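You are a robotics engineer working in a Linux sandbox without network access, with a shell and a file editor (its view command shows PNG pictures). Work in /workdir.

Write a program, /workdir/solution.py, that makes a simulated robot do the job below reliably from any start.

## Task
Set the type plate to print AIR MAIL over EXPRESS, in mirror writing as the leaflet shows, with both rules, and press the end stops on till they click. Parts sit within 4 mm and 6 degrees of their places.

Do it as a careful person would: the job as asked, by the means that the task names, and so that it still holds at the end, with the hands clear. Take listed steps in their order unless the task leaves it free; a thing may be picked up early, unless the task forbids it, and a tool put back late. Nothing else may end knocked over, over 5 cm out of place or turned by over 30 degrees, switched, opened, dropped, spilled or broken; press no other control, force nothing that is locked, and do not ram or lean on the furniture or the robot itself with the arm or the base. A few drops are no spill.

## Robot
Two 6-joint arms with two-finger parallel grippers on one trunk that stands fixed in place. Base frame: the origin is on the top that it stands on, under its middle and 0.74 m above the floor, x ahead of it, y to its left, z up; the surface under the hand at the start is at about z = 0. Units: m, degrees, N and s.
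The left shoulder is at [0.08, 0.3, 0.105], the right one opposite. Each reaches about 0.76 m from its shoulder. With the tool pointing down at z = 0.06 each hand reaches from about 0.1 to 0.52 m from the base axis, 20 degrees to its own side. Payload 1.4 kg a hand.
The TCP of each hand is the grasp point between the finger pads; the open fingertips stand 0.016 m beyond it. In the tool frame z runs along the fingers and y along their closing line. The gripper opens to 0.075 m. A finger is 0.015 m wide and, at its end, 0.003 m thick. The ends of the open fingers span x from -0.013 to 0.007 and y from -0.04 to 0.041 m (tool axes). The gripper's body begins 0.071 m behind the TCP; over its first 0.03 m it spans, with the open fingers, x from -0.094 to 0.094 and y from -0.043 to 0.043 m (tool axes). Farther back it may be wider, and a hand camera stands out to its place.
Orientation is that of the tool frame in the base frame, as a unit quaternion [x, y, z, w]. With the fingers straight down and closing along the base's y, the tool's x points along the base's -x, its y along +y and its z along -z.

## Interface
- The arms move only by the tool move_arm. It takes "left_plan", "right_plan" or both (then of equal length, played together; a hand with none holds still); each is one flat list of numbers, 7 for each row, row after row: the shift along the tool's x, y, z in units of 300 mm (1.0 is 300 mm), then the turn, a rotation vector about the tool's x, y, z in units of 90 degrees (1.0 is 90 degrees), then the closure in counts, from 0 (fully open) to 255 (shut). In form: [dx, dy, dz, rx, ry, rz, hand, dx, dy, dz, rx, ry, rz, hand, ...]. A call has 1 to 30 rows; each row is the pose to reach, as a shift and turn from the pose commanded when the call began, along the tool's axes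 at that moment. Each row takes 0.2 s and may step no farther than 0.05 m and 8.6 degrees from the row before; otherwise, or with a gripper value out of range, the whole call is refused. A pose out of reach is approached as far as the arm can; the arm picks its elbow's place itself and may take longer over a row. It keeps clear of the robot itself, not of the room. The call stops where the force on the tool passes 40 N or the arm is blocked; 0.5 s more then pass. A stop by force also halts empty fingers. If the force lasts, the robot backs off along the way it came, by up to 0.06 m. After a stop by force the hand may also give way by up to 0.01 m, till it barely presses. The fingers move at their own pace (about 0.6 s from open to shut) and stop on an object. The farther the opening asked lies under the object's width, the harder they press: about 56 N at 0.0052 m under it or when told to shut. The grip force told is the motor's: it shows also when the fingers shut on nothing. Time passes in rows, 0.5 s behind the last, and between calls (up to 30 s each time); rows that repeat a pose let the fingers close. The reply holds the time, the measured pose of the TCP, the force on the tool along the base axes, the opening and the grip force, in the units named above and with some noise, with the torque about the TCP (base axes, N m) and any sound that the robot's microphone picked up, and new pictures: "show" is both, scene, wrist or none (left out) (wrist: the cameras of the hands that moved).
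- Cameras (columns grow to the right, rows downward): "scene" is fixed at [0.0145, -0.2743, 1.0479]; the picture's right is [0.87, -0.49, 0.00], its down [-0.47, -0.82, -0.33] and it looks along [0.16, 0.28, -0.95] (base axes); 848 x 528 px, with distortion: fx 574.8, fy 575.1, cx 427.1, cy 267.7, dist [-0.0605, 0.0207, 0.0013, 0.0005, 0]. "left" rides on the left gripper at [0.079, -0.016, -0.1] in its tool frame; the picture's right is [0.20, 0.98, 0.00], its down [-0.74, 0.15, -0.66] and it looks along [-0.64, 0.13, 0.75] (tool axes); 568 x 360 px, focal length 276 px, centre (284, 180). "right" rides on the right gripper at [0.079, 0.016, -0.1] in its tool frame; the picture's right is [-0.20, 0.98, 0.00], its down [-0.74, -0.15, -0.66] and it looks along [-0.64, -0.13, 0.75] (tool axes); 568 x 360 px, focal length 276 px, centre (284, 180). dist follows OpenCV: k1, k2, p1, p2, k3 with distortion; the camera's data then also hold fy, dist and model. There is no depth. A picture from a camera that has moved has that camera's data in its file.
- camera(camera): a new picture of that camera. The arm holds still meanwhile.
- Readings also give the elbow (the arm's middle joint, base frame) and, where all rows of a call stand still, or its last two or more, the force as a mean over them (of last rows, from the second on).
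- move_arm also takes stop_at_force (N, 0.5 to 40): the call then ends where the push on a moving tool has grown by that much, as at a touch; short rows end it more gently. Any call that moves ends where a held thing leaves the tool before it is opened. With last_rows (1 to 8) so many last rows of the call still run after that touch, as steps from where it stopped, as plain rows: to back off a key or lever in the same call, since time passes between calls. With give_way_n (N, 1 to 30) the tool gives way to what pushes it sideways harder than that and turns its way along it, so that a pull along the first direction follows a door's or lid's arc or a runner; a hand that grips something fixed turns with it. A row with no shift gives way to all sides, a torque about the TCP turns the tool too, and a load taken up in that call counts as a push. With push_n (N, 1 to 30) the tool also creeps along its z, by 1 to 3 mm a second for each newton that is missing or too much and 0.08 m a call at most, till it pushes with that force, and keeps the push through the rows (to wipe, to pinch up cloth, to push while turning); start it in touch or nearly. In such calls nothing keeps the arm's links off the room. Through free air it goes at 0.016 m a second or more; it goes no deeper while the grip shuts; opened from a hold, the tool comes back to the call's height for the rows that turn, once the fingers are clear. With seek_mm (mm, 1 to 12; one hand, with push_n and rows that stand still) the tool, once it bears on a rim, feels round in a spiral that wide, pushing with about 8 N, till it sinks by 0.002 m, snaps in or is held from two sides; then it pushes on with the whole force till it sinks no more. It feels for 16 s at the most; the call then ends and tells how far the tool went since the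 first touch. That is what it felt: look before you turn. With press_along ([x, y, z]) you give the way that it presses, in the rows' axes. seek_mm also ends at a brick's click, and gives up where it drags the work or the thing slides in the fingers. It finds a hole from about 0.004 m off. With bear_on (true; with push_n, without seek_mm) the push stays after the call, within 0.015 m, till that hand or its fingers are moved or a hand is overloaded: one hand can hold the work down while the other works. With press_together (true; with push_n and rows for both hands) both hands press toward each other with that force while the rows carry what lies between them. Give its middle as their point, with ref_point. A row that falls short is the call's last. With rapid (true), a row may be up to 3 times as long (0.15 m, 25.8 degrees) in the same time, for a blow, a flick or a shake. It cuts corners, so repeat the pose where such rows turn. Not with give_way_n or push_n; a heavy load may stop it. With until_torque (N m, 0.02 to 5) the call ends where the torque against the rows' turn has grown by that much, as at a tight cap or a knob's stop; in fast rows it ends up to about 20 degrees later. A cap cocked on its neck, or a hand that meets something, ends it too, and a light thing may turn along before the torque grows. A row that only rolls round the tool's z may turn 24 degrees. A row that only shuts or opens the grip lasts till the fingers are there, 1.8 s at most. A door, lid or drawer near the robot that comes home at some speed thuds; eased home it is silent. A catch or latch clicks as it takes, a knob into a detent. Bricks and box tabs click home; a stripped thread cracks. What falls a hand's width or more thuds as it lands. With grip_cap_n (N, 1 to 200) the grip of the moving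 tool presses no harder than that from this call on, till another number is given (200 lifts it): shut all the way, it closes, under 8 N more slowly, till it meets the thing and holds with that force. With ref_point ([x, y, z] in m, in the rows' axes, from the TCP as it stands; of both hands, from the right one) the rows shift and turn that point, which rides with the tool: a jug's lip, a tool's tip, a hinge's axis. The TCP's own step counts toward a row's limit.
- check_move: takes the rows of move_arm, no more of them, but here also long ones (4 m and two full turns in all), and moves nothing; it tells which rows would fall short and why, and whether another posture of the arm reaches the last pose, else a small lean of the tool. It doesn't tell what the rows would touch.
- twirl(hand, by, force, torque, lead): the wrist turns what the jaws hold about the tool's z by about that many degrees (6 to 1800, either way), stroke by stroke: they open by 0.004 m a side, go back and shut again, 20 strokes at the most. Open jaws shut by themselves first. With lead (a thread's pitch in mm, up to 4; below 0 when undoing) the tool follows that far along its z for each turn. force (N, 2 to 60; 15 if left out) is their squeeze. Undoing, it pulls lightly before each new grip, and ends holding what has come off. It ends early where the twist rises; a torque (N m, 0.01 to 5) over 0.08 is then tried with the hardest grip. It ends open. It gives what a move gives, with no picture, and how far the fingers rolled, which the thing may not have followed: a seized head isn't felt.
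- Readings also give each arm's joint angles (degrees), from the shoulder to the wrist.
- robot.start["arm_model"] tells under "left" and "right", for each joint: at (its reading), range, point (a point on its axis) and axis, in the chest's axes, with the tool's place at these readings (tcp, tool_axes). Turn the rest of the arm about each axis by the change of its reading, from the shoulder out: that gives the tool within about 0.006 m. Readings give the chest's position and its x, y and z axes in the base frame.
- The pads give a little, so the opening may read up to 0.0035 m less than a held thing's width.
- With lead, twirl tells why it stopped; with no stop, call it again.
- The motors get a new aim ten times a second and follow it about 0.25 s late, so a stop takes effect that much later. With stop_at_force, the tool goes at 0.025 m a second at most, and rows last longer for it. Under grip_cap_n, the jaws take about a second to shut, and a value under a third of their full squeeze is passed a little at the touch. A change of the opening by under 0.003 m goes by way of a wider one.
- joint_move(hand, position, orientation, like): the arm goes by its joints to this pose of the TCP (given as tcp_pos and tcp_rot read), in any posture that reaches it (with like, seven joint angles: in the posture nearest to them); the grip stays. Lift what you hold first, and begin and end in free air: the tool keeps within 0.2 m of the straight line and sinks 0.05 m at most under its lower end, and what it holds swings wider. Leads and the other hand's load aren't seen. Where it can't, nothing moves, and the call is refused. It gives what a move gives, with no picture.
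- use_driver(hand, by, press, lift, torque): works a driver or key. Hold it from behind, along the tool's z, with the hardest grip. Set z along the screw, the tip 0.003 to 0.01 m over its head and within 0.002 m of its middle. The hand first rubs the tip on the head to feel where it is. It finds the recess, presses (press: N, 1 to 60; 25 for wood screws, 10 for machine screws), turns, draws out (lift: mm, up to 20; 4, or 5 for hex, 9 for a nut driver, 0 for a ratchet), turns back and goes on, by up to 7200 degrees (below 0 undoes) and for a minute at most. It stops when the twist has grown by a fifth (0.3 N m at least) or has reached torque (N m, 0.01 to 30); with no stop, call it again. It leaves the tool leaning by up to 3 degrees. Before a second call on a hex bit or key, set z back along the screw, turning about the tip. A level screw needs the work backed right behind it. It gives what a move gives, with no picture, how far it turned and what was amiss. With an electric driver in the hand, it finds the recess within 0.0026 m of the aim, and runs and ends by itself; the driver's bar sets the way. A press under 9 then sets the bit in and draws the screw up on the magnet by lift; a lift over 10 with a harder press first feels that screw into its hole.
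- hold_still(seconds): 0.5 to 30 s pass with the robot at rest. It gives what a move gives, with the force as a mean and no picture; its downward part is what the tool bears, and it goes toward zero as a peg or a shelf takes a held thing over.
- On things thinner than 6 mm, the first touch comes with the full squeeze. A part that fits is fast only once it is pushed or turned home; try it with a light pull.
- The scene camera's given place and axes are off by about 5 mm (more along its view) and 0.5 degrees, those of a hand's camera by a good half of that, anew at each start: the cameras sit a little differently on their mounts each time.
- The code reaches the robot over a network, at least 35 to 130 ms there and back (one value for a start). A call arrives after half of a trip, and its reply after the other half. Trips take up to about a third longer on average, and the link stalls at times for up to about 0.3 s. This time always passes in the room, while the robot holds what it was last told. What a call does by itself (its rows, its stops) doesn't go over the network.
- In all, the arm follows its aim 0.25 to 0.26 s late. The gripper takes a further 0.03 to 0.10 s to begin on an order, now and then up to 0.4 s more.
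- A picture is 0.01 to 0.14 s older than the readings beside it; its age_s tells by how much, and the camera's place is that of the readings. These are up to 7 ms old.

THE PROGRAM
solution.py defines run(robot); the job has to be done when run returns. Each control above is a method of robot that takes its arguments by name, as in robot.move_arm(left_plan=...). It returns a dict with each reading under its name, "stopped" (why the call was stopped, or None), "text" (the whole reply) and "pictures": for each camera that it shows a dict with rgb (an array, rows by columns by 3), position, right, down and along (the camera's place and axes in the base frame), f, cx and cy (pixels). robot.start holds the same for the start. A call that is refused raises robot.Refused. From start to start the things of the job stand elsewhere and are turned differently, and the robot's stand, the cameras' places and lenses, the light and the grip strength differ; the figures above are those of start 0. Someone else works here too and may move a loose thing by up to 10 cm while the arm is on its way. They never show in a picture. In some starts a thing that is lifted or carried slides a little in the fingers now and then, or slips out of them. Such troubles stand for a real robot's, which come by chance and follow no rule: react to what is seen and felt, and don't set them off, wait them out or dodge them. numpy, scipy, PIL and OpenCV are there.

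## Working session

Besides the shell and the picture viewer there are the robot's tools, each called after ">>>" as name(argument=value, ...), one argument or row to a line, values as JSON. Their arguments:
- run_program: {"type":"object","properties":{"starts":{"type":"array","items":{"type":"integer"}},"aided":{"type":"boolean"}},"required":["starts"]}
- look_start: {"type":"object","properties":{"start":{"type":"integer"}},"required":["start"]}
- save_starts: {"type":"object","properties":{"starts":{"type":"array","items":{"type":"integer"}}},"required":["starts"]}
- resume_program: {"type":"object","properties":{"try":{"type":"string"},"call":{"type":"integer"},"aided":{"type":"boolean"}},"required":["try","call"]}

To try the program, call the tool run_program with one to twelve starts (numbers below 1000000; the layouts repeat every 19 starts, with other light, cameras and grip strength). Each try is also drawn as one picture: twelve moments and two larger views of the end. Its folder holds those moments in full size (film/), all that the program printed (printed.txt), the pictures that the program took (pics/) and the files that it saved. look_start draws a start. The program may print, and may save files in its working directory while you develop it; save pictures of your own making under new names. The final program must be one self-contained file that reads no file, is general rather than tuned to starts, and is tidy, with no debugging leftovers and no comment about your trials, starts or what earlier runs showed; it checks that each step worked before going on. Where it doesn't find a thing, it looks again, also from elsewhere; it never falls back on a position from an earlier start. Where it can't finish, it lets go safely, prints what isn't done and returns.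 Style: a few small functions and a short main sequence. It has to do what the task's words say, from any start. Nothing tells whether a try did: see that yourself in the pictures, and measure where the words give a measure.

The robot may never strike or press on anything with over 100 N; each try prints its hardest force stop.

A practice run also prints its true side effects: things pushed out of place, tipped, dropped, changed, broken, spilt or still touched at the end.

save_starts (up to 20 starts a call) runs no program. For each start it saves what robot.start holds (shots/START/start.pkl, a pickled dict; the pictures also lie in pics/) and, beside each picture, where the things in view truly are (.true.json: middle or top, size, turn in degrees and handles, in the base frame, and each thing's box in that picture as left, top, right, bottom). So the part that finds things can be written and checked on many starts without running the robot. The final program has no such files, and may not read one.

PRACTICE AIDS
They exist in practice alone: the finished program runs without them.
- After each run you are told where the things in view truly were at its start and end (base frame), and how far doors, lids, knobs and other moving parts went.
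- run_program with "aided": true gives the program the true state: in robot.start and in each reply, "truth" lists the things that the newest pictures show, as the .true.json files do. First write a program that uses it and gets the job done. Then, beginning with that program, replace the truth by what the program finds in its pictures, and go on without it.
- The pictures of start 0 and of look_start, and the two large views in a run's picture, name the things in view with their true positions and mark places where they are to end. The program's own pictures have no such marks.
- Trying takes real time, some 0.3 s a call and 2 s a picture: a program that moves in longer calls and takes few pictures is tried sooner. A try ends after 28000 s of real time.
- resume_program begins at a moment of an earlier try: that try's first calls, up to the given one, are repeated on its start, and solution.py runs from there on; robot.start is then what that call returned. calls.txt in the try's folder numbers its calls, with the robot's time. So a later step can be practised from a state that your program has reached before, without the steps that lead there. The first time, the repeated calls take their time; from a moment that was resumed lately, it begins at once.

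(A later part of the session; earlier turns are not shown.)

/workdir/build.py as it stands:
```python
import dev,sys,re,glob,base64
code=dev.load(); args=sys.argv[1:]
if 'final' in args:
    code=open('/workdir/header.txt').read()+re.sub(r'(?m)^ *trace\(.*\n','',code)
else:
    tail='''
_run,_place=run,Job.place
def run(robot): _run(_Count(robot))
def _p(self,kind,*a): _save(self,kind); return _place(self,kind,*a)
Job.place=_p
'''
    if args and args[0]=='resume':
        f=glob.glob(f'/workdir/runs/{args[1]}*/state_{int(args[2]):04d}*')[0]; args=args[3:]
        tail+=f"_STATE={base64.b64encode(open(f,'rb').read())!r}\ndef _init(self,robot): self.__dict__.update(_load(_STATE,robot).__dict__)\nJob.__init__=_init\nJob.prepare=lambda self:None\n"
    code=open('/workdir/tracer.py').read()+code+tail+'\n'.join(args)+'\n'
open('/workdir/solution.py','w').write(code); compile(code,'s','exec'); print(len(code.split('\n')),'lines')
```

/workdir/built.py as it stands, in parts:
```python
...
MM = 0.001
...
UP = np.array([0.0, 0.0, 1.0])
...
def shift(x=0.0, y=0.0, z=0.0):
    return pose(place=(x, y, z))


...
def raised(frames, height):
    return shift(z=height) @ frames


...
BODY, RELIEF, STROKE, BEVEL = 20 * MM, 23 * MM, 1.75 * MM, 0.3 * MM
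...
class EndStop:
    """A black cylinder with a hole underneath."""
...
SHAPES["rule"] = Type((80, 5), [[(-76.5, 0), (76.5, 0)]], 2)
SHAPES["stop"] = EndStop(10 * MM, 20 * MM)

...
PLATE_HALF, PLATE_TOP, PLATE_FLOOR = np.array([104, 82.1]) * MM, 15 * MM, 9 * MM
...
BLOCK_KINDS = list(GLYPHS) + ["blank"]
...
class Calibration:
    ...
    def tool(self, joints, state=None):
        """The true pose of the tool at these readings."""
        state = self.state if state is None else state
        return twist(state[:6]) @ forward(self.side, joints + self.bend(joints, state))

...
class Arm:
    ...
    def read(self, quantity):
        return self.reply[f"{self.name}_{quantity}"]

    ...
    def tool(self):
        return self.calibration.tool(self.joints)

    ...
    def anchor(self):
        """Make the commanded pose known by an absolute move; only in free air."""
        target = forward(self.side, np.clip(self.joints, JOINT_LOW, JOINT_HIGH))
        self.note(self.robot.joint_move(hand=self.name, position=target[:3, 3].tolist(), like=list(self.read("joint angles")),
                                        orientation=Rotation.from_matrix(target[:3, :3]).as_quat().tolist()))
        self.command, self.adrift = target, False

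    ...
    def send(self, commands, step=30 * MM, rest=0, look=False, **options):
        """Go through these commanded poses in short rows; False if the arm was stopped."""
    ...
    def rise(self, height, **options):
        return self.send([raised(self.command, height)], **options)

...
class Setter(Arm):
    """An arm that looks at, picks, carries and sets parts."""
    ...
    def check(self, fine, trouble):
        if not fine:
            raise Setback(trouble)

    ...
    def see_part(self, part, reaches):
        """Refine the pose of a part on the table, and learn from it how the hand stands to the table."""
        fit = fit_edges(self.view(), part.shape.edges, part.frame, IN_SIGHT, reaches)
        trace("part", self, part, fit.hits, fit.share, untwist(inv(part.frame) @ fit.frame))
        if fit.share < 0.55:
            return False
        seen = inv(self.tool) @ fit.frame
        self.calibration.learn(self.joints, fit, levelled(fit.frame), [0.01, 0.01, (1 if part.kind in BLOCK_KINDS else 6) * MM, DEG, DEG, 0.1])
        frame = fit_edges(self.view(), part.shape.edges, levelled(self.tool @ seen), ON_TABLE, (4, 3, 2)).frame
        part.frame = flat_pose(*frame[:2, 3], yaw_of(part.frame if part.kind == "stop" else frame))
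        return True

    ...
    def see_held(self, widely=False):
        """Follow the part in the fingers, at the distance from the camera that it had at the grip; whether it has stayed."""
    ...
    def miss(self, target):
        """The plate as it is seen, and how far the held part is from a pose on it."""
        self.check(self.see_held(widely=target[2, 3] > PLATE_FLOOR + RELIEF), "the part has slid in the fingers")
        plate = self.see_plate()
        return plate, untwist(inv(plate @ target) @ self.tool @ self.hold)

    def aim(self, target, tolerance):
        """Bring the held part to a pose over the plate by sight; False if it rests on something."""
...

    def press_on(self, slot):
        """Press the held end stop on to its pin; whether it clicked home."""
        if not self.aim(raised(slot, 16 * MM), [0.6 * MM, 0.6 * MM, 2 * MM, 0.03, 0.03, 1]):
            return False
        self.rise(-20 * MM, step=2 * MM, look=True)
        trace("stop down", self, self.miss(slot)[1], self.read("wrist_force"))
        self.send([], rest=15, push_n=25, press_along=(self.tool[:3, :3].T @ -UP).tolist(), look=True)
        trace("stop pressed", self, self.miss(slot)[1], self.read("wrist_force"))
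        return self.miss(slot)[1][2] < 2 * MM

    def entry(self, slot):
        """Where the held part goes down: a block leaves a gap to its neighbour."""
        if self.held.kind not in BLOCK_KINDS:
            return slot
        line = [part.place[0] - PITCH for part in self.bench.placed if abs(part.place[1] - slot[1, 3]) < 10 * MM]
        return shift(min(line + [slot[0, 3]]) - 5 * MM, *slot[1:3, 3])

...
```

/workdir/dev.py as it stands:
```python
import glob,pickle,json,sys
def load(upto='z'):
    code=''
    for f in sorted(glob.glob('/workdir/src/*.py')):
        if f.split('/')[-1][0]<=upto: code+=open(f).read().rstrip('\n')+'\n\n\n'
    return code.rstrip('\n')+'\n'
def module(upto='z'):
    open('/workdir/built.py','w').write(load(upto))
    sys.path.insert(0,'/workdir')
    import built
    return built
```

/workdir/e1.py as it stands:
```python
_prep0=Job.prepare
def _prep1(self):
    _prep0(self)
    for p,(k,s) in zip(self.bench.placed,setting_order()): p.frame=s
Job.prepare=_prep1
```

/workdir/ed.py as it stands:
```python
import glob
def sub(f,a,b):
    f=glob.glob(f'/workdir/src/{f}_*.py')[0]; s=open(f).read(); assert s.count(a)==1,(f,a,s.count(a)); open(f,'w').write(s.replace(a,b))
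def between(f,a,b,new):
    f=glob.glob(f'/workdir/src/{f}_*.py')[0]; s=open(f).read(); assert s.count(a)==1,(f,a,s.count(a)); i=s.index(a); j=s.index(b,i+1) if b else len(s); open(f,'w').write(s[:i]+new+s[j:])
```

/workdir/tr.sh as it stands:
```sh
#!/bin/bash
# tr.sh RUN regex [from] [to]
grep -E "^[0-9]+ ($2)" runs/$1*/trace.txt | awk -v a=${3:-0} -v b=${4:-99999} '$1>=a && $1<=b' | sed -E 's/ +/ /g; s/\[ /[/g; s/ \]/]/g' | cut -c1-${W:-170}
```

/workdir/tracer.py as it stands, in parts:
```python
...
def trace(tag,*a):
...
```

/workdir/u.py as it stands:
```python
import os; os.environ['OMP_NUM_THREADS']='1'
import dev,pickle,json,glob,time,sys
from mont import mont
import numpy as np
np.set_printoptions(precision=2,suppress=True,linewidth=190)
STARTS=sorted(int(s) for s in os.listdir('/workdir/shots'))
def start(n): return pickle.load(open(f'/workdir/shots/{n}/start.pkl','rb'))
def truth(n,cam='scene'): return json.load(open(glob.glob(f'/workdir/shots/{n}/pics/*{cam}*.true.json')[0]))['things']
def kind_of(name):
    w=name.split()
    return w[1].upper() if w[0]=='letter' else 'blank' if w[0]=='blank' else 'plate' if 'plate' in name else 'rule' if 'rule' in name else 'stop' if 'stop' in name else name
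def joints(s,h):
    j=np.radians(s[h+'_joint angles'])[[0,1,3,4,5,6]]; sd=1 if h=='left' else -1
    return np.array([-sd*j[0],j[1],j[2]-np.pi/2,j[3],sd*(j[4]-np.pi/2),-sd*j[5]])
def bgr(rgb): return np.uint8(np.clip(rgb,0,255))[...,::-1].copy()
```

View /workdir/start0/pics/000_scene.png

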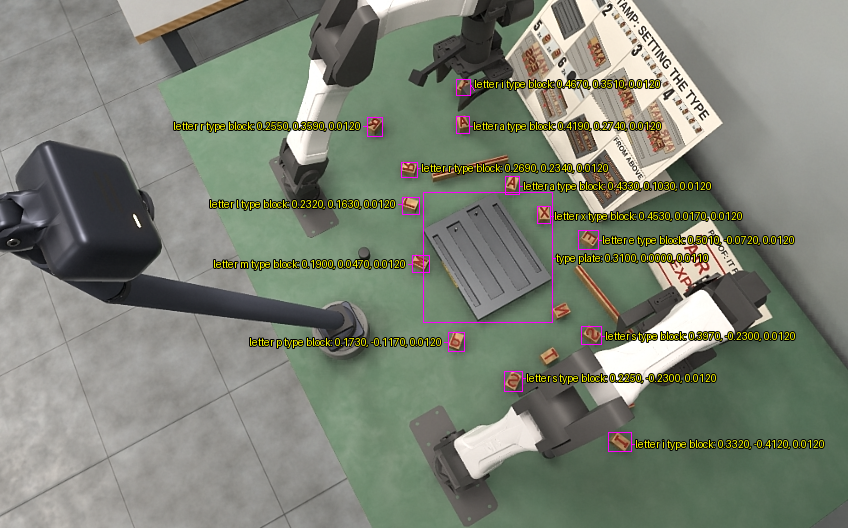

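```bash
cd /workdir && ls runs && ls runs/022* && W=150 ./tr.sh 022 "move|part|grasp|grip|held|aim|stop|set" | head -120
```

```text
002_start1
003_start0
004_start0
006_start0
006_start10
006_start5
007_start5
008_start0
009_start0
010_start0
011_start0
012_start6
013_start0
014_start0
015_start0
016_start0
017_start0
018_start0
018_start5
019_start0
019_start5
020_start0
021_start0
022_start0
calls.txt
film
film.png
log.pkl
pics
printed.txt
solution.py
state_0000_stop.z
state_0046_stop.z
texts.txt
trace.txt
0 move stop cost 0.01 left (0.100,0.120,0) lean 15 w 20 spot None
1 part L t=827.2 stop(0.100,0.122,0) 29 0.97 [-4.4 -1.4 5. 0.3 0.2 0.]
2 part L t=829.1 stop(0.099,0.121,0) 30 1.00 [-3.3 -0.6 3.7 0.3 -0.1 -0.]
3 part L t=830.6 stop(0.098,0.121,0) 30 1.00 [-2.9 -0.7 2.7 0.3 -0. -0.]
4 grasp L t=830.6 [-0.6 0. 0.7 0. -0.2 0.]
5 grip L t=832.1 0.40
6 held L t=833.7 [10, 10, 0, 0, 0, 0, 0] 0.67 [0.2 -0.2 0.4 0. -0. -0.]
7 held L t=837.5 [10, 11, 10, 0, 0, 0, 0] 0.67 [0.2 -0.2 0.3 0. 0. 0.]
9 held L t=839.0 [9, 10, 0, 0, 0, 0, 0] 0.60 [0.3 -0.7 0.6 0. -0.1 -0.]
11 aim L t=839.0 [1.2 -0.2 2.7 -0.1 -0.1 -0.3]
12 held L t=840.5 [6] 0.40 [0.7 -0.3 0.9 0. 0. 0.]
14 aim L t=840.5 [1.7 0.3 -0. -0.1 0.1 -0.]
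15 held L t=841.8 [6] 0.40 [2. 0.2 2.5 0. 0. -0.]
17 aim L t=841.8 [1. 0. 0.1 -0.4 0.3 0.1]
18 held L t=843.0 [6] 0.40 [0.7 -0.3 0.9 0. -0. 0.]
20 aim L t=843.0 [-2.4 -1.5 -4.4 -0.3 0.2 0.2]
21 held L t=844.3 [4] 0.27 [1. -0.1 1.2 0. 0. 0.]
23 aim L t=844.3 [-1.4 -0.2 0.1 -0.2 0. 0.1]
24 held L t=845.5 [7] 0.47 [0.8 -0.1 0.9 0. 0. -0.]
26 aim L t=845.5 [-1.3 -0. -0.1 0. 0. 0.2]
27 held L t=846.8 [7] 0.47 [0.8 -0.3 1. 0. 0. -0.]
29 aim L t=846.8 [-0.6 0.6 0.8 0. -0.1 0.1]
30 held L t=849.6 [6] 0.43 [2.4 0.5 3.1 -0. 0. -0.]
32 stop down L t=849.6 [2.7 3. 14.3 1.3 -1. 0.3] [-0.7, -0.3, 7.7]
33 stopped L t=853.3 None [-3.5, 3.9, 23.6]
34 held L t=853.3 [0] 0.00 [1.8 0.1 2.5 0. 0. 0.]
36 stop pressed L t=853.3 [3.3 4.2 13.6 2.7 -2.3 0.9] [-3.5, 3.9, 23.6]
37 held L t=853.3 [0] 0.00 [1.9 0.2 2.5 0. 0. -0.]
39 held L t=856.2 [3, 0, 6, 0, 0, 0, 3] 0.21 [2.6 0.3 3.5 -0. 0. 0.]
41 held L t=862.0 [0, 0, 10, 0, 10, 0, 0] 0.67 [0.1 -0.3 0.3 0. 0. 0.]
43 move stop cost 0.01 left (0.164,-0.002,-150) lean 15 w 20 spot None
44 part L t=887.6 stop(0.162,-0.004,-150) 30 1.00 [-7. -1.3 5.5 0.2 0.4 -0.]
45 part L t=889.5 stop(0.165,-0.001,-150) 30 1.00 [-4.2 -0.3 4. -0.2 -0.1 0.]
46 part L t=891.2 stop(0.165,-0.001,-150) 29 0.97 [-3.2 -0.4 3.5 -0. 0.6 -0.]
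47 grasp L t=891.2 [-1. 0. -0.4 0. -0. 0.]
48 grip L t=892.6 0.40
49 held L t=894.2 [10, 10, 9, 0, 0, 0, 0] 0.67 [0.3 -0.2 0.5 0. 0. 0.]
50 held L t=896.9 [8, 10, 10, 0, 0, 0, 0] 0.53 [0.4 -0.1 0.5 0. 0. 0.]
52 held L t=898.4 [10, 10, 10, 0, 3, 0, 4] 0.67 [0.3 -0.4 0.5 0. -0. 0.]
54 aim L t=898.4 [2.9 1.1 3. 0. -0.3 -0.2]
55 held L t=899.6 [7, 9, 5, 0, 5, 0, 7] 0.47 [0.4 -0.7 0.7 0. -0. -0.]
57 aim L t=899.6 [0.6 -0.1 -0.6 -0.2 0.2 -0.1]
58 held L t=901.1 [7] 0.47 [0.9 -0.7 1.1 0. 0. 0.]
60 aim L t=901.1 [0.2 -0.4 1.4 -0. 0.1 0.]
61 held L t=904.0 [6] 0.40 [1.6 -0.1 2. 0. 0.1 0.]
63 stop down L t=904.0 [-0.7 0.3 1.7 0.2 0.1 0.4] [-0.5, 0.2, 2.3]
64 stopped L t=907.6 None [-2.9, 2.9, 21.6]
65 held L t=907.6 [7] 0.50 [2.1 -0.2 2.7 0. 0. 0.]
67 stop pressed L t=907.6 [0.2 -0.2 1.6 1.1 -1. 2.5] [-2.9, 2.9, 21.6]
68 held L t=907.6 [5] 0.36 [2.1 -0.1 2.7 0. 0.1 0.]
71 set L t=912.1 stop(0.331,0.083,-92) 10 0.34 [3.2 0.2 -1.3 -0. -0. 0.]
72 move stop cost 0.01 right (0.208,-0.360,90) lean 15 w 20 spot None
73 part R t=925.1 stop(0.208,-0.358,90) 30 1.00 [6. -1.2 5.2 0.3 0.2 -0.]
74 part R t=927.0 stop(0.209,-0.355,90) 30 1.00 [3.2 -0.7 3.1 0.5 0. 0.]
75 part R t=928.5 stop(0.209,-0.355,90) 30 1.00 [2.5 -0.4 2.5 0.1 0. -0.]
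76 grasp R t=928.5 [-0.5 0. 0.1 -0. -0. 0.]
77 grip R t=929.9 -0.20
78 held R t=931.5 [11, 11, 11, 0, 0, 0, 0] 0.73 [-0. -0.2 0.2 0. 0. 0.]
79 held R t=938.0 [11, 11, 11, 0, 0, 0, 5] 0.73 [-0.1 -0.2 0.3 0. 0. -0.]
81 held R t=939.5 [13, 13, 6, 0, 5, 0, 0] 0.87 [-0.1 -0.3 0.4 0. 0. 0.]
83 aim R t=939.5 [-1. 0.7 1.8 -0.2 0.8 0.2]
84 held R t=941.2 [0] 0.00 [-0.1 -0.3 0.4 0. 0. 0.]
86 aim R t=941.2 [0.5 -0.3 -1.6 -0. 0.5 0.2]
87 held R t=943.9 [0] 0.00 [-0.1 -0.3 0.4 0. 0. 0.]
89 stop down R t=943.9 [-0. -0.2 11.8 0.4 1. -0.] [0.4, 1.1, 9.3]
90 stopped R t=947.6 None [-3.0, -4.8, 21.3]
91 held R t=947.6 [0] 0.00 [-0.1 -0.3 0.4 0. 0. 0.]
93 stop pressed R t=947.6 [-2.2 0.5 11.7 1.7 4. -0.1] [-3.0, -4.8, 21.3]
94 held R t=947.6 [0] 0.00 [-0.1 -0.3 0.4 0. 0. 0.]
96 held R t=950.5 [0, 6, 0, 0, 0, 0, 0] 1.00 [-0.4 0.1 0.5 0. -0. -0.]
98 aim R t=950.5 [-3.5 1.7 -15.3 -0.3 0. -0.2]
99 held R t=951.9 [0, 0, 0, 0, 0, 0, 0] 0.00 [-0.4 0.1 0.5 0. -0. -0.]
101 held R t=957.0 [9, 0, 9, 0, 0, 0, 0] 0.60 [0.1 -0.3 0.1 0. 0. 0.]
103 move stop cost 0.01 left (0.166,0.092,-90) lean 15 w 20 spot None
104 part L t=978.9 stop(0.166,0.094,-90) 30 1.00 [-4.9 0.1 4.8 0. 0. -0.]
105 part L t=980.8 stop(0.166,0.096,-90) 30 1.00 [-3.3 0. 3.3 -0. -0.3 -0.]
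106 part L t=982.2 stop(0.167,0.097,-90) 30 1.00 [-2.8 -0.1 2.3 -0.3 0.1 0.]
107 grasp L t=982.2 [-0.1 0. 0.6 0. 0.1 0.]
108 grip L t=983.7 0.40
109 held L t=985.3 [13, 14, 14, 0, 0, 0, 0] 0.87 [-0.2 -0.4 -0. 0. -0. -0.]
110 held L t=987.5 [11, 10, 6, 0, 5, 0, 0] 0.73 [-0.1 -0.3 -0. 0. -0. -0.]
112 held L t=989.0 [11, 11, 11, 0, 0, 0, 5] 0.73 [-0.2 -0.5 -0.1 0. -0. -0.]
114 aim L t=989.0 [0.4 0.8 2.1 -0.1 0. -0.2]
115 held L t=990.5 [9] 0.60 [-0.1 -0.5 0.1 0. -0. 0.]
117 aim L t=990.5 [0.2 0.7 3.8 -0. -0. -0.1]
118 held L t=991.8 [10] 0.67 [0.1 -0.8 0.3 0. -0. 0.]
120 aim L t=991.8 [0.8 0.6 3.9 0.6 -0.6 0.2]
121 held L t=993.0 [8] 0.53 [0.1 -0.8 0.2 0. -0. -0.]
123 aim L t=993.0 [1. 0.8 3.7 0.3 -0.6 0.3]
124 held L t=994.3 [8] 0.53 [0.1 -0.8 0.3 0. -0. -0.]
126 aim L t=994.3 [1.3 1. 3.7 0.3 -0.7 0.1]
127 held L t=995.5 [8] 0.53 [0.1 -0.8 0.3 0. -0. -0.]
129 aim L t=995.5 [1.6 1.1 3.6 0. -0.4 0.1]
130 held L t=996.8 [9] 0.60 [0.1 -0.7 0.3 0. -0. 0.]
132 aim L t=996.8 [1.7 1.2 3.5 0.4 -0.7 0.1]
133 held L t=999.4 [11] 0.73 [0.7 -0.4 0.9 0. -0.1 -0.]
135 stop down L t=999.4 [1.1 1.8 17.7 1. -1.2 0.2] [-2.3, 4.1, 23.2]
136 stopped L t=1003.1 None [-3.1, 4.9, 24.6]
137 held L t=1003.1 [9] 0.56 [1. 0.9 1.2 -0. 0.1 -0.]
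139 stop pressed L t=1003.1 [-0.3 3.7 15.7 1. -0.8 0.3] [-3.1, 4.9, 24.6]
140 held L t=1003.1 [8] 0.50 [1. 0.9 1.2 -0. 0.1 0.]
142 held L t=1006.0 [5, 3, 4, 0, 4, 0, 4] 0.33 [0.9 -0.1 1.2 -0. 0. -0.]
144 aim L t=1006.0 [-4.8 -5.1 -13.3 -0.7 1.9 -0.4]
145 held L t=1007.5 [8, 0, 7, 0, 0, 0, 0] 0.53 [0.8 0.3 1.1 0. -0. -0.]
147 aim L t=1007.5 [-0.7 -6.6 -7.3 -1.6 1.2 -0.4]
148 held L t=1008.7 [8, 7, 0, 0, 0, 0, 0] 0.57 [1.4 0. 1.8 0. 0. 0.]
150 aim L t=1008.7 [0.2 -2.5 -1.6 -0.7 0. 0.2]
151 held L t=1010.0 [9, 9, 10, 0, 4, 0, 3] 0.64 [1.5 -0.3 2. 0. -0. -0.]
153 aim L t=1010.0 [1.1 -0.6 1.4 0. -0.4 0.1]
154 held L t=1011.5 [9] 0.56 [0.9 0.6 1.1 -0. 0. 0.]
156 aim L t=1011.5 [1.3 3.2 4.1 0.6 -0.7 0.2]
157 held L t=1012.7 [7] 0.44 [0.9 0.6 1.1 -0. 0. -0.]
159 aim L t=1012.7 [1.1 3.3 3.5 0.6 -0.5 -0.1]
160 held L t=1014.0 [8] 0.50 [0.9 0.6 1.1 -0. 0. -0.]
162 aim L t=1014.0 [1.1 3.3 3.4 0.5 -0.4 -0.1]
163 held L t=1015.2 [8] 0.50 [0.8 0.6 1.1 -0. -0. -0.]
165 aim L t=1015.2 [1.1 3.1 3.3 0.6 -0.3 0.4]
166 held L t=1016.5 [9] 0.56 [0.9 0.7 1.1 -0. -0. -0.]
168 aim L t=1016.5 [1.1 3.1 3.1 0.7 -0.3 0.3]
169 held L t=1017.7 [9] 0.56 [0.9 0.6 1.1 -0. -0. -0.]
```

```bash
cd /workdir && python3 - <<'E'
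from ed import *
sub('d','EndStop(10 * MM, 20 * MM)','EndStop(10.35 * MM, 19.9 * MM)')
sub('j','(1 if part.kind in BLOCK_KINDS else 6) * MM','(1 if part.kind in BLOCK_KINDS else 2 if part.kind == "stop" else 6) * MM')
between('j','    def press_on(self, slot):','    def entry(self','''    def press_on(self, slot):
        """Feel the held end stop on to its pin and press it home; whether it clicked."""
        if not self.aim(raised(slot, 17 * MM), [0.7 * MM, 0.7 * MM, 2 * MM, 0.03, 0.03, 1]):
            return False
        self.rise(-6 * MM, step=2 * MM)
        self.send([], rest=5, push_n=22, seek_mm=3, press_along=(self.tool[:3, :3].T @ -UP).tolist(), look=True)
        clicked = "snap" in self.reply["text"]
        trace("stop pressed", self, clicked, self.miss(slot)[1], self.read("wrist_force"))
        return clicked

''')
sub('j','''        self.check(self.see_held(widely=target[2, 3] > PLATE_FLOOR + RELIEF), "the part has slid in the fingers")
''','''        high = target[2, 3] > PLATE_FLOOR + RELIEF
        if high or self.held.kind != "stop":
            self.check(self.see_held(widely=high), "the part has slid in the fingers")
''')
E
python3 build.py resume 019_start0 418 "$(cat e1.py)"
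```

```text
1619 lines
```

>>> resume_program(
  try="runs/019_start0",
  call=418,
)

```text
start 0: the program ran to its end; ended at 1064 s after 94 calls; force stops 0; side effects: none; picture: runs/023_start0/film.png
truly, at the start (base frame, m): type plate middle [0.31, 0.0, 0.011], turned -90.0 degrees; letter a type block middle [0.433, 0.103, 0.012], turned -48.0 degrees; letter i type block middle [0.332, -0.412, 0.012], turned 22.0 degrees; letter r type block middle [0.269, 0.234, 0.012], turned -133.0 degrees; blank type block middle [0.427, -0.328, 0.01], turned 73.0 degrees; letter m type block middle [0.19, 0.047, 0.012], turned 34.0 degrees; letter a type block middle [0.419, 0.274, 0.012], turned -14.0 degrees; letter i type block middle [0.467, 0.351, 0.012], turned -58.0 degrees; letter l type block middle [0.232, 0.163, 0.012], turned -139.0 degrees; letter e type block middle [0.382, -0.359, 0.012], turned -10.0 degrees; letter x type block middle [0.453, 0.017, 0.012], turned 150.0 degrees; letter p type block middle [0.173, -0.117, 0.012], turned 129.0 degrees; letter r type block middle [0.255, 0.359, 0.012], turned -62.0 degrees; letter e type block middle [0.501, -0.072, 0.012], turned 25.0 degrees; letter s type block middle [0.225, -0.23, 0.012], turned 123.0 degrees; letter s type block middle [0.397, -0.23, 0.012], turned 25.0 degrees
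truly, at the end (base frame, m): type plate middle [0.31, 0.0, 0.011], turned -90.0 degrees; letter a type block middle [0.336, -0.082, 0.021], turned -90.0 degrees; letter i type block middle [0.336, -0.062, 0.021], turned 90.0 degrees; letter r type block middle [0.284, -0.012, 0.021], turned -90.0 degrees; blank type block middle [0.336, -0.022, 0.019], turned 90.0 degrees; letter m type block middle [0.336, -0.002, 0.021], turned -90.0 degrees; letter a type block middle [0.336, 0.018, 0.021], turned -90.0 degrees; letter i type block middle [0.336, 0.038, 0.021], turned -90.0 degrees; letter l type block middle [0.336, 0.058, 0.021], turned -90.0 degrees; letter e type block middle [0.284, -0.072, 0.021], turned -90.0 degrees; letter x type block middle [0.284, -0.052, 0.021], turned 90.0 degrees; letter p type block middle [0.284, -0.032, 0.021], turned -90.0 degrees; letter r type block middle [0.336, -0.042, 0.021], turned -90.0 degrees; letter e type block middle [0.284, 0.008, 0.021], turned -90.0 degrees; letter s type block middle [0.284, 0.028, 0.021], turned -90.0 degrees; letter s type block middle [0.284, 0.048, 0.021], turned 90.0 degrees
stop: the part has slid in the fingers
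The plate is set.
```

```bash
cd /workdir && W=150 ./tr.sh 023 "move|part|grasp|grip|held|aim|stop|set" | head -120; grep -iE "heard|seek|felt|sank|touch" runs/023*/texts.txt | cut -c1-400
```

```text
0 move stop cost 0.01 left (0.100,0.120,0) lean 15 w 21 spot None
1 part L t=827.2 stop(0.100,0.122,0) 30 1.00 [-2.1 -1. 1.9 0.3 0.5 0.]
2 part L t=829.1 stop(0.099,0.121,0) 30 1.00 [-1.5 -0.2 1.4 0.2 -0.2 0.]
3 part L t=830.6 stop(0.099,0.121,0) 30 1.00 [-1.1 -0.3 0.9 0.4 -0.3 0.]
4 grasp L t=830.6 [-0.6 0. 0.6 0. -0.1 0.]
5 grip L t=832.0 -0.30
6 held L t=833.6 [15, 15, 0, 0, 0, 0, 0] 1.00 [0.3 -0.2 0.6 0. -0.1 0.]
7 held L t=837.4 [14, 13, 14, 0, 0, 0, 0] 0.93 [0.4 -0.2 0.6 0. -0. 0.]
9 held L t=838.9 [10, 10, 11, 0, 5, 0, 0] 0.67 [0.5 -0.4 0.7 0. -0.1 0.]
11 aim L t=838.9 [1.2 1.5 2.8 -0.2 -0.1 -0.1]
13 aim L t=840.4 [0.2 0.2 -0.4 -0.1 -0.1 -0.1]
14 stopped L t=859.0 None [-0.4, -2.1, 8.6]
16 stop pressed L t=859.0 False [1.2 1.1 12. 3. -4.1 -0.7] [-0.4, -2.1, 8.6]
17 held L t=861.8 [11, 0, 11, 0, 0, 0, 5] 0.73 [0.5 -0.3 0.7 0. -0. -0.]
19 aim L t=861.8 [-3.6 2.4 -4. -0.5 0.6 0.3]
20 held L t=863.1 [5, 5, 3, 0, 0, 0, 0] 0.33 [0.5 -0.4 0.8 0. -0. -0.]
22 aim L t=863.1 [0. 0.1 -3.5 -0.6 0.6 -0.3]
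23 held L t=864.4 [10, 0, 10, 0, 0, 0, 10] 0.67 [0.5 -0.4 0.7 0. -0.1 -0.]
25 aim L t=864.4 [0.8 0.2 1.4 0.3 -0.1 0.1]
27 aim L t=865.9 [-0.1 -1. 3.1 0.5 -0.2 0.1]
29 aim L t=867.1 [-0.7 -1.3 -1.4 -0.1 0.6 -0.3]
31 aim L t=868.3 [0.1 0.3 -0.3 -0.2 -0.3 0.1]
32 stopped L t=887.0 None [-0.9, -0.1, 8.5]
34 stop pressed L t=887.0 False [1.8 2.6 12.1 3.7 -3.8 0.6] [-0.9, -0.1, 8.5]
35 held L t=889.8 [10, 0, 10, 0, 0, 0, 0] 0.67 [0.3 -0.2 0.6 0. -0. -0.]
37 aim L t=889.8 [-3.5 0.8 -3. -0.6 0.7 -0.1]
38 held L t=891.1 [6, 5, 0, 0, 0, 0, 0] 0.40 [0.8 -0.7 1.1 0. -0. -0.]
40 aim L t=891.1 [0.6 -0.8 -1.7 -0.4 0.6 -0.2]
42 aim L t=892.4 [1.5 -0.3 1.7 0.1 -0.1 -0.3]
44 aim L t=893.6 [0.9 -0.3 1.3 0.2 -0.1 0.1]
46 aim L t=894.9 [-0.1 0.4 0.2 0.2 -0.1 0.2]
47 stopped L t=899.5 stopped in row 5 (left hand): it sank and bears again, or is held from two sides; the commanded pose is now the measured one [-0.
49 stop pressed L t=899.5 True [-1.2 -0.9 0.3 0.3 -0.6 1.7] [-0.7, -1.2, -1.0]
51 set L t=903.1 stop(0.331,0.084,-90) 13 0.43 [2.4 0.3 -1.3 -0. 0. -0.]
52 move stop cost 0.01 right (0.208,-0.360,90) lean 15 w 21 spot None
53 part R t=915.5 stop(0.208,-0.358,90) 30 1.00 [3.4 -1. 2.1 0.5 0.3 -0.]
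54 part R t=917.4 stop(0.209,-0.356,90) 30 1.00 [1.5 0. 1. 0.5 0.3 -0.]
55 part R t=918.8 stop(0.209,-0.355,90) 30 1.00 [1. -0.1 0.4 0.4 0.3 -0.]
56 grasp R t=918.8 [0.4 -0. -0.2 -0. -0.1 -0.]
57 grip R t=920.2 -0.90
58 held R t=921.8 [15, 15, 0, 0, 0, 0, 0] 1.00 [-0.2 -0.1 0.4 0. 0. -0.]
59 held R t=928.3 [15, 15, 15, 0, 0, 0, 4] 1.00 [-0.3 -0.1 0.5 0. 0. 0.]
61 held R t=929.8 [14, 14, 6, 0, 6, 0, 14] 0.93 [-0.4 -0.1 0.6 0. -0. -0.]
63 aim R t=929.8 [-1.4 1. 1.4 -0. 0.6 -0.]
65 aim R t=931.3 [0.8 -1.8 -3.2 -0.3 0.2 0.4]
67 aim R t=932.7 [0.3 -0. 0.4 0. 0. 0.]
68 stopped R t=951.3 None [0.4, 0.5, 10.9]
70 stop pressed R t=951.3 False [-2.8 1.3 12.2 2.2 4.1 0.1] [0.4, 0.5, 10.9]
71 held R t=954.2 [5, 0, 5, 0, 0, 0, 0] 0.62 [-0.3 0.1 0.4 0. -0. -0.]
73 aim R t=954.2 [1.9 -1.2 -6.2 -0.5 -0.7 -0.3]
74 held R t=955.4 [9, 9, 0, 0, 0, 0, 0] 0.60 [-0.2 -0.2 0.4 0. 0.1 0.]
76 aim R t=955.4 [0.6 -0.7 -2.7 -0.5 -0.4 -0.2]
78 aim R t=956.7 [0.6 0.4 -0.3 0.2 -0.2 -0.4]
79 stopped R t=975.4 None [-1.1, -1.7, 9.4]
81 stop pressed R t=975.4 False [-2.9 2.5 12.3 3.4 4.7 -0.9] [-1.1, -1.7, 9.4]
82 held R t=978.2 [0, 0, 0, 0, 0, 0, 0] 0.00 [-0.2 -0.2 0.3 0. -0. -0.]
84 held R t=983.4 [15, 0, 15, 0, 0, 0, 0] 1.00 [-0.1 -0.2 0.2 0. 0. 0.]
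86 move stop cost 0.01 left (0.166,0.092,-120) lean 15 w 21 spot None
87 part L t=1005.0 stop(0.168,0.094,-120) 30 1.00 [-1. -0.5 1.9 -0.2 -0.1 -0.]
88 part L t=1006.9 stop(0.167,0.094,-120) 29 0.97 [-1.9 0.4 0.8 -0.1 0. 0.]
89 part L t=1008.3 stop(0.168,0.095,-120) 30 1.00 [-0.9 -0.1 0.8 -0.3 -0.3 -0.]
90 grasp L t=1008.3 [-0.1 0. -0.1 0. -0.1 0.]
91 grip L t=1009.8 -0.50
92 held L t=1011.4 [15, 15, 0, 0, 0, 0, 0] 1.00 [0.1 -0.3 0.3 0. -0. -0.]
93 held L t=1013.6 [9, 9, 6, 0, 0, 0, 0] 0.60 [0.2 -0.2 0.4 0. -0.1 0.]
95 held L t=1015.1 [13, 13, 13, 0, 4, 0, 3] 0.87 [0.1 -0.4 0.3 0. -0.1 -0.]
97 aim L t=1015.1 [0.7 0.8 2. 0.4 -0.2 0.1]
99 aim L t=1016.6 [-0.5 0.8 0.7 0.2 0. -0.1]
101 aim L t=1017.8 [-0.9 0.5 -0.7 0. 0.2 0.1]
103 aim L t=1019.1 [-1. 0.3 -0.7 -0.1 0.2 0.2]
105 aim L t=1020.3 [-0.5 0.8 -0.6 -0. 0.1 0.2]
107 aim L t=1021.5 [0.3 -0.3 -1. -0.2 -0.1 -0.1]
108 stopped L t=1040.0 None [-3.2, 0.7, 9.4]
110 stop pressed L t=1040.0 False [1.7 0.9 11.9 2.8 -4. -0.8] [-3.2, 0.7, 9.4]
111 held L t=1042.8 [9, 4, 0, 0, 3, 0, 0] 0.60 [0.1 -0.4 0.2 0. -0. -0.]
113 aim L t=1042.8 [-1.9 1.1 -0.5 0. -0. 0.2]
115 aim L t=1044.3 [0.7 1.2 1.6 0.1 -0.1 0.2]
117 aim L t=1045.5 [0.3 -0.1 0.2 -0.1 0.1 -0.1]
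118 stopped L t=1050.0 stopped in row 5 (left hand): it sank and bears again, or is held from two sides; the commanded pose is now the measured one [-
120 stop pressed L t=1050.0 True [-2.1 -0.5 -0.2 0.1 -0.4 0.3] [-0.2, 1.1, -1.6]
122 set L t=1053.8 stop(0.278,0.075,-90) 13 0.43 [1.1 -0.2 -1.5 0. -0. 0.]
11 #14 move_arm time_s: 859.0 | left joints allow a turn about the tool's z of: [60.0, -180.0] | the left tool went since the first touch: [0.0003, 0.0004, -0.0002]
20 #32 move_arm time_s: 887.0 | left joints allow a turn about the tool's z of: [60.0, -180.0] | the left tool went since the first touch: [-0.0001, 0.0003, -0.0001]
28 #47 move_arm time_s: 899.5 | left joints allow a turn about the tool's z of: [60.0, -180.0] | the left tool went since the first touch: [-0.0001, 0.0009, -0.0009] | heard: snap | stopped in row 5 (left hand): it sank and bears again, or is held from two sides; the commanded pose is now the measured one
46 #68 move_arm time_s: 951.3 | right joints allow a turn about the tool's z of: [160.0, -80.0] | the right tool went since the first touch: [0.0001, 0.0006, -0.0002]
52 #79 move_arm time_s: 975.4 | right joints allow a turn about the tool's z of: [160.0, -80.0] | the right tool went since the first touch: [-0.0001, 0.0006, -0.0003]
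81 #108 move_arm time_s: 1040.0 | left joints allow a turn about the tool's z of: [70.0, -170.0] | the left tool went since the first touch: [0.0001, 0.0004, -0.0003]
87 #118 move_arm time_s: 1050.0 | left joints allow a turn about the tool's z of: [70.0, -170.0] | the left tool went since the first touch: [0.0003, 0.0009, -0.0009] | heard: snap | stopped in row 5 (left hand): it sank and bears again, or is held from two sides; the commanded pose is now the measured one
```

View /workdir/runs/023_start0/film.png

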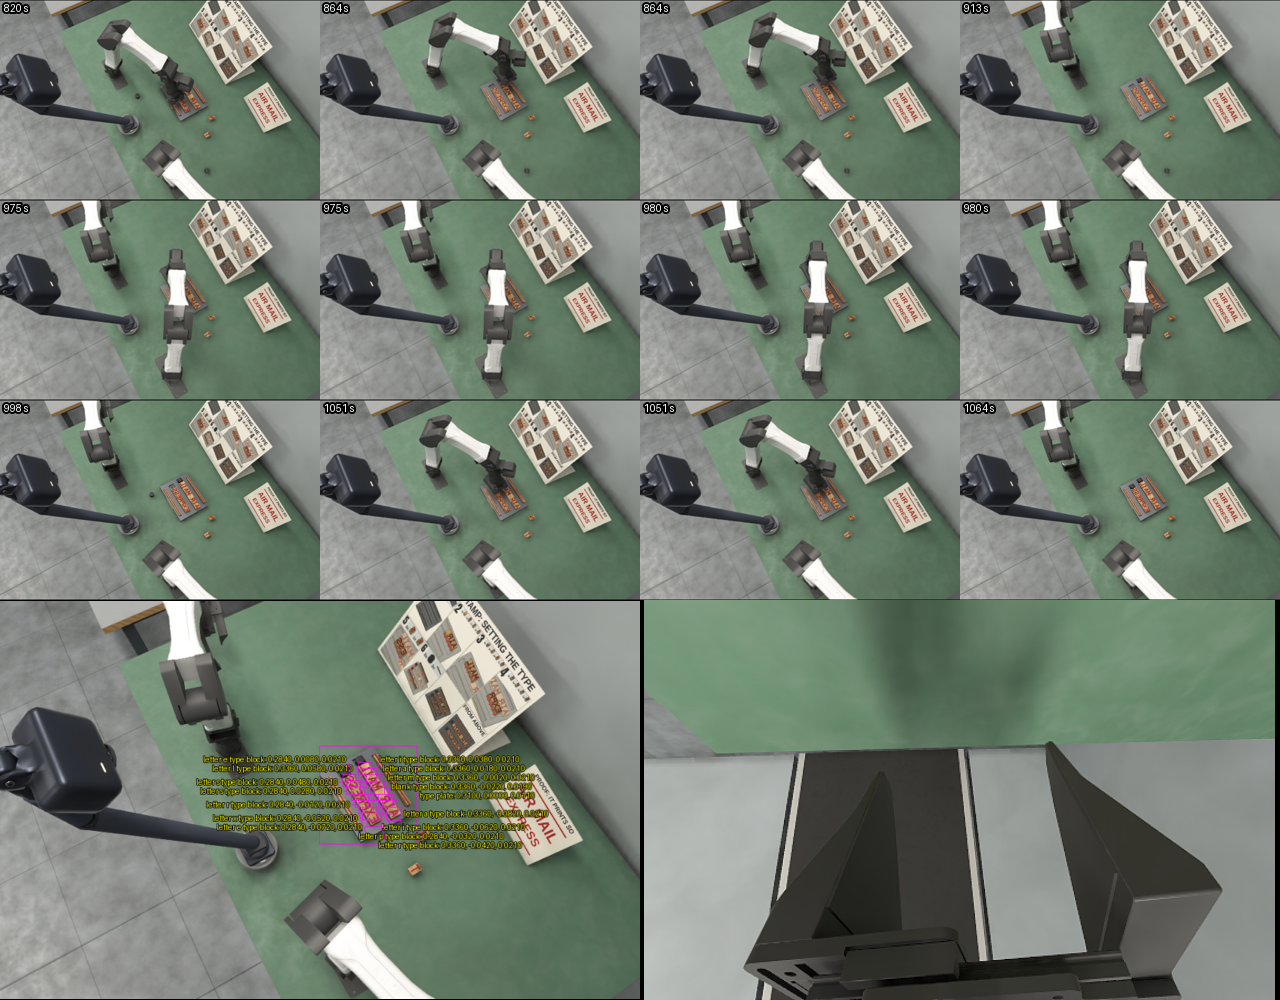

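```bash
cd /workdir && python3 show.py 023 2 3 "(150,90,420,330)" 11 13 16 49 63 67; ls runs/022_start0/pics | tail -12
```

```text
630_right.json
630_right.png
632_scene.json
632_scene.png
635_scene.json
635_scene.png
637_left.json
637_left.png
638_scene.json
638_scene.png
641_scene.json
641_scene.png
```

View /workdir/v/m.png

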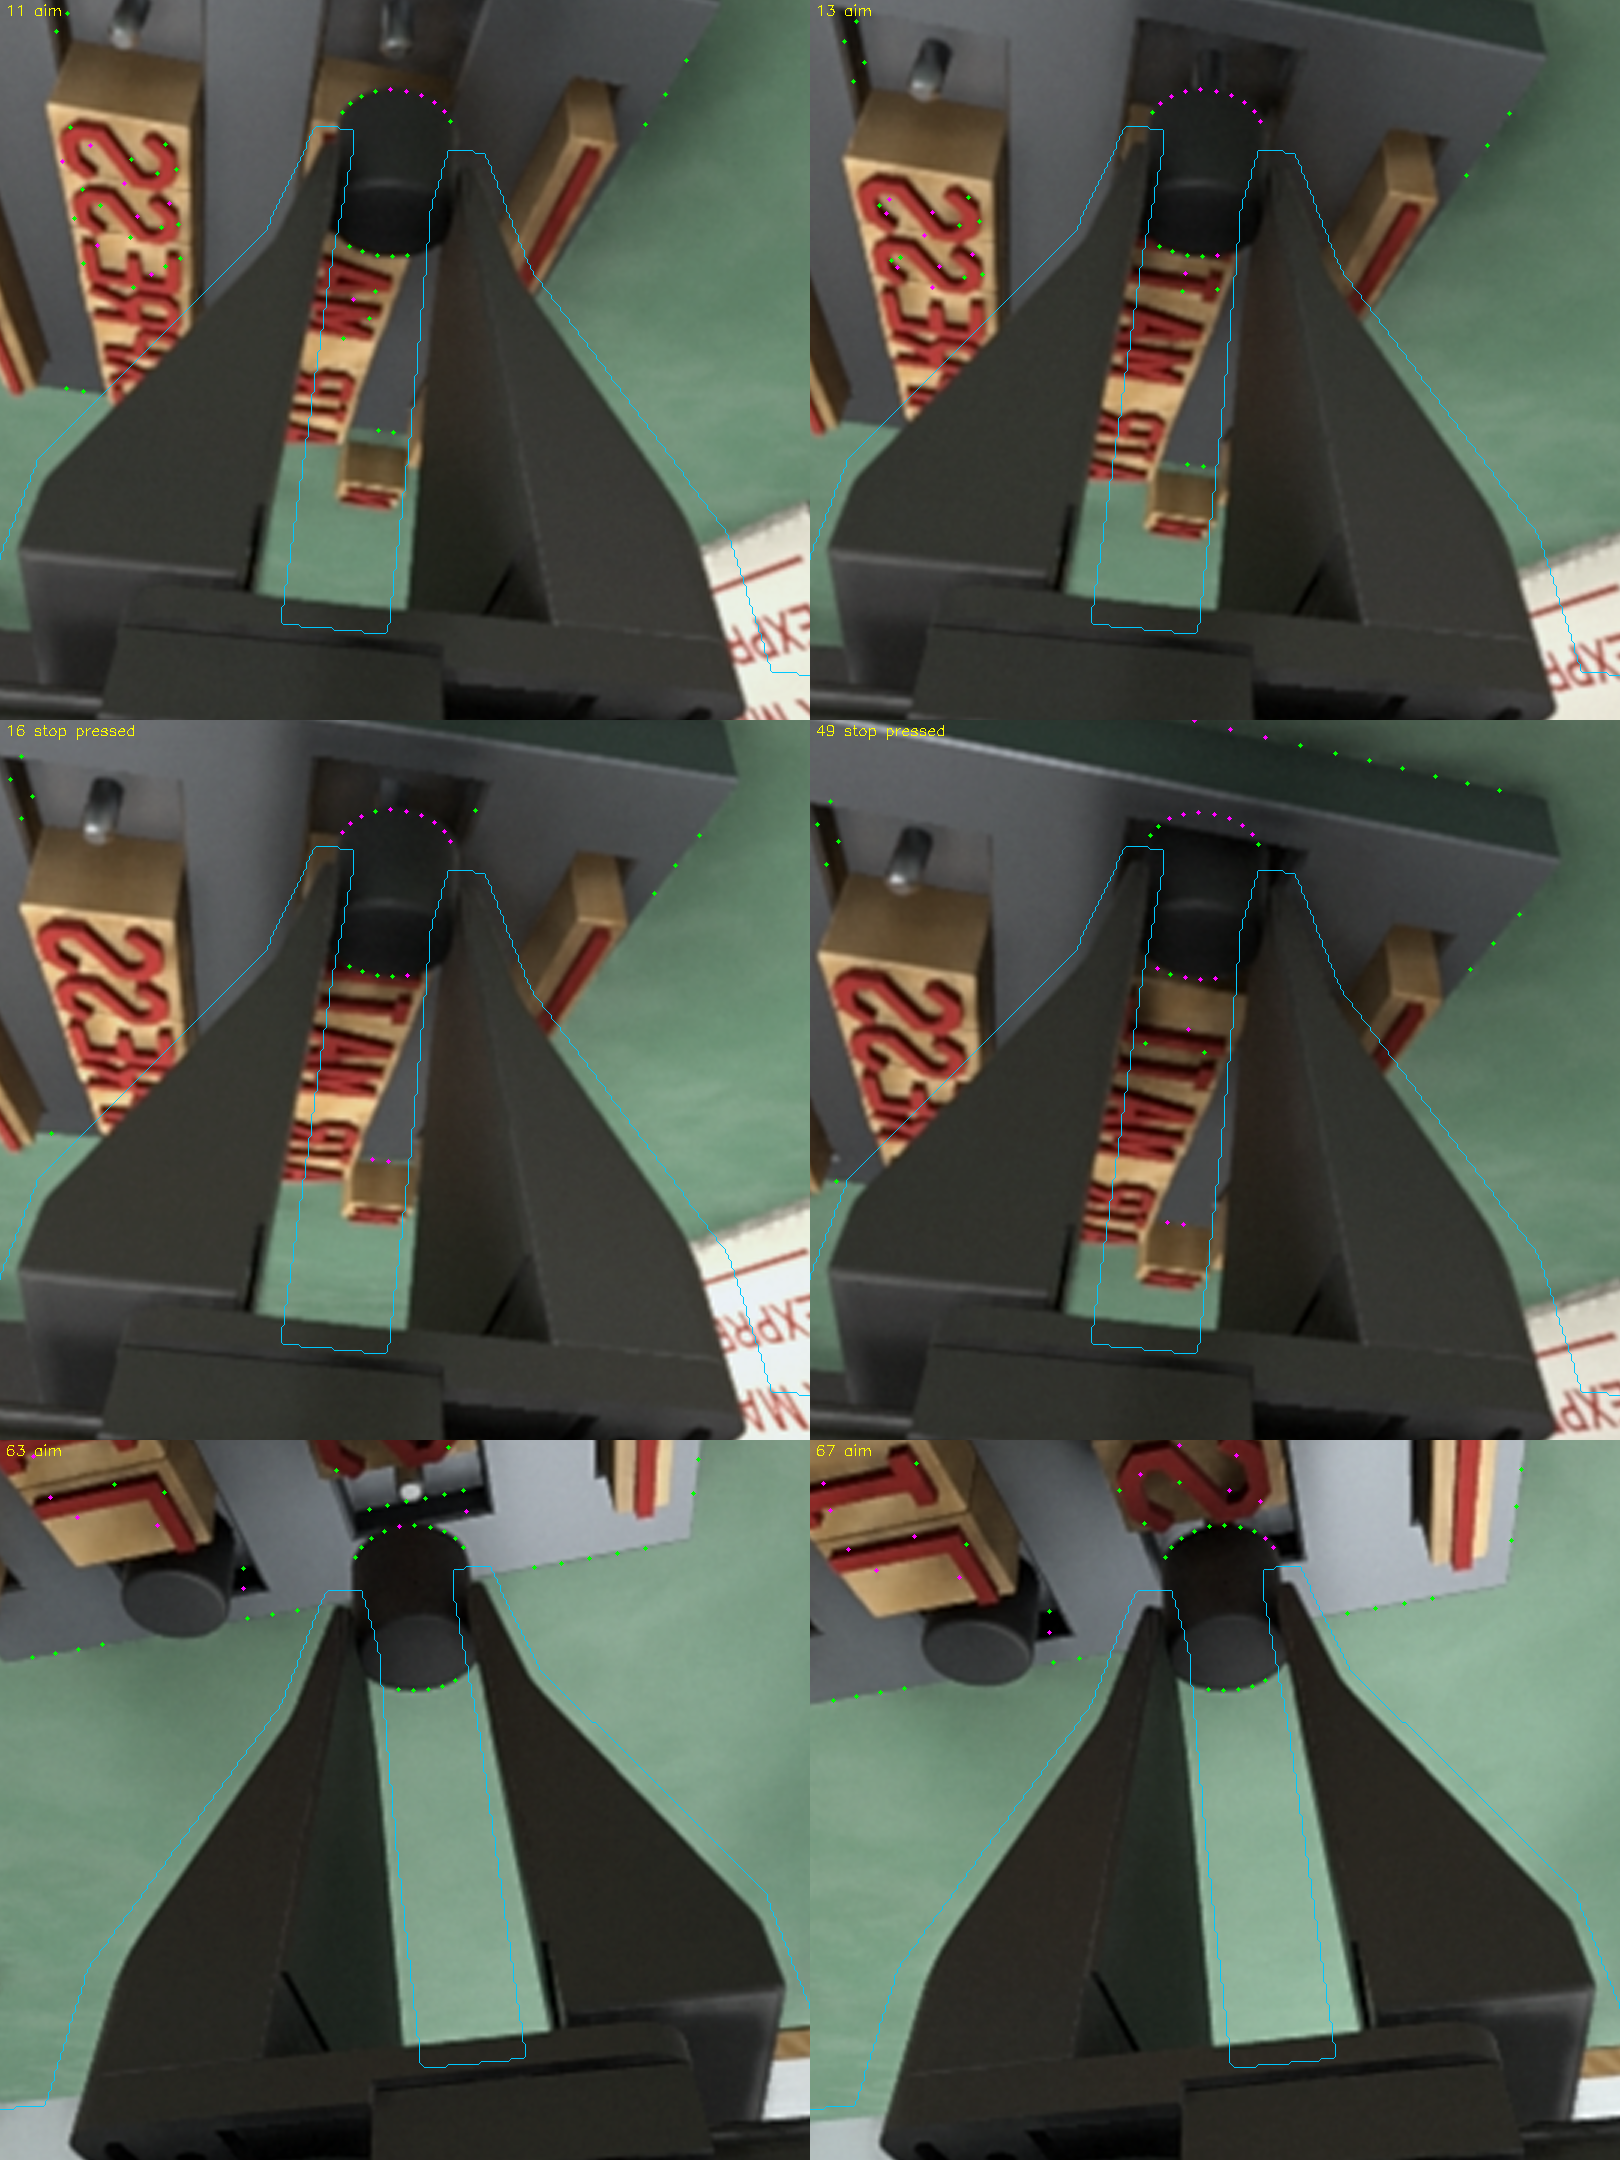

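```bash
cd /workdir && cat > e2.py <<'E'
def _press(self, slot):
    rng=np.random.default_rng(0)
    tol=[0.5 * MM, 0.5 * MM, 1.5 * MM, 0.03, 0.03, 1]
    def at(du,dv):
        self.aim(raised(slot@shift(du*MM,dv*MM), 15.5 * MM), tol); return self.miss(slot)[1]
    for du,dv in [(0,0),(-1,0),(-1,-1),(0,-1),(1,-1),(1,0),(1,1),(0,1),(-1,1),(-2,0),(-2,-1),(0,0),(-.5,-.5),(-1,0),(0,-.5)]:
        m0=at(du,dv); c=self.command
        self.rise(-9*MM,step=2*MM,rest=1,look=True); m1=self.miss(slot)[1]
        trace("peck",self,(du,dv),m0[:3]*1000,m1[:3]*1000,self.read("wrist_force"))
        if m1[2]>10.5*MM:
            base=self.command; a=np.arange(28)*2*np.pi/7; r=np.linspace(1,5,28)*MM
            self.send([shift(q*np.cos(t),q*np.sin(t))@base for q,t in zip(r,a)]+[base],rest=1,look=True)
            trace("wiggle",self,self.miss(slot)[1][:3]*1000,self.read("wrist_force"))
        self.send([raised(c,3*MM)],step=3*MM)
    for du,dv,s in [(1.5,1,6),(1.5,1,9),(-1.5,1.5,6),(0,-2,9)]:
        m0=at(du,dv); self.rise(-5*MM,step=2*MM); t=self.reply['time_s']
        self.send([], rest=5, push_n=8, seek_mm=s, press_along=(self.tool[:3, :3].T @ -UP).tolist(), look=True)
        trace("seek",self,(du,dv,s),self.reply['time_s']-t,m0[:3]*1000,self.miss(slot)[1],self.read("wrist_force"),'snap' in self.reply['text'])
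        if 'snap' in self.reply['text']: break
        self.rise(25*MM,step=5*MM); self.anchor()
    raise SystemExit
Setter.press_on=_press
E
python3 build.py resume 019_start0 418 "$(cat e1.py)" "$(cat e2.py)"
```

```text
1641 lines
```

>>> resume_program(
  try="runs/019_start0",
  call=418,
)

```text
start 0: the program ran to its end; ended at 1138 s after 133 calls; force stops 0; side effects: ty stop0 is still touched; picture: runs/024_start0/film.png
truly, at the start (base frame, m): type plate middle [0.31, 0.0, 0.011], turned -90.0 degrees; letter a type block middle [0.433, 0.103, 0.012], turned -48.0 degrees; letter i type block middle [0.332, -0.412, 0.012], turned 22.0 degrees; letter r type block middle [0.269, 0.234, 0.012], turned -133.0 degrees; blank type block middle [0.427, -0.328, 0.01], turned 73.0 degrees; letter m type block middle [0.19, 0.047, 0.012], turned 34.0 degrees; letter a type block middle [0.419, 0.274, 0.012], turned -14.0 degrees; letter i type block middle [0.467, 0.351, 0.012], turned -58.0 degrees; letter l type block middle [0.232, 0.163, 0.012], turned -139.0 degrees; letter e type block middle [0.382, -0.359, 0.012], turned -10.0 degrees; letter x type block middle [0.453, 0.017, 0.012], turned 150.0 degrees; letter p type block middle [0.173, -0.117, 0.012], turned 129.0 degrees; letter r type block middle [0.255, 0.359, 0.012], turned -62.0 degrees; letter e type block middle [0.501, -0.072, 0.012], turned 25.0 degrees; letter s type block middle [0.225, -0.23, 0.012], turned 123.0 degrees; letter s type block middle [0.397, -0.23, 0.012], turned 25.0 degrees
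truly, at the end (base frame, m): type plate middle [0.31, 0.0, 0.011], turned -90.0 degrees; letter a type block middle [0.336, -0.083, 0.021], turned -90.0 degrees; letter i type block middle [0.336, -0.063, 0.021], turned 90.0 degrees; letter r type block middle [0.284, -0.012, 0.021], turned -90.0 degrees; blank type block middle [0.336, -0.023, 0.019], turned 90.0 degrees; letter m type block middle [0.336, -0.003, 0.021], turned -90.0 degrees; letter a type block middle [0.336, 0.017, 0.021], turned -90.0 degrees; letter i type block middle [0.336, 0.037, 0.021], turned -90.0 degrees; letter l type block middle [0.336, 0.057, 0.021], turned -90.0 degrees; letter e type block middle [0.284, -0.072, 0.021], turned -90.0 degrees; letter x type block middle [0.284, -0.052, 0.021], turned 90.0 degrees; letter p type block middle [0.284, -0.032, 0.021], turned -90.0 degrees; letter r type block middle [0.336, -0.043, 0.021], turned -90.0 degrees; letter e type block middle [0.284, 0.008, 0.021], turned -90.0 degrees; letter s type block middle [0.284, 0.029, 0.021], turned -90.0 degrees; letter s type block middle [0.284, 0.049, 0.021], turned 90.0 degrees
```

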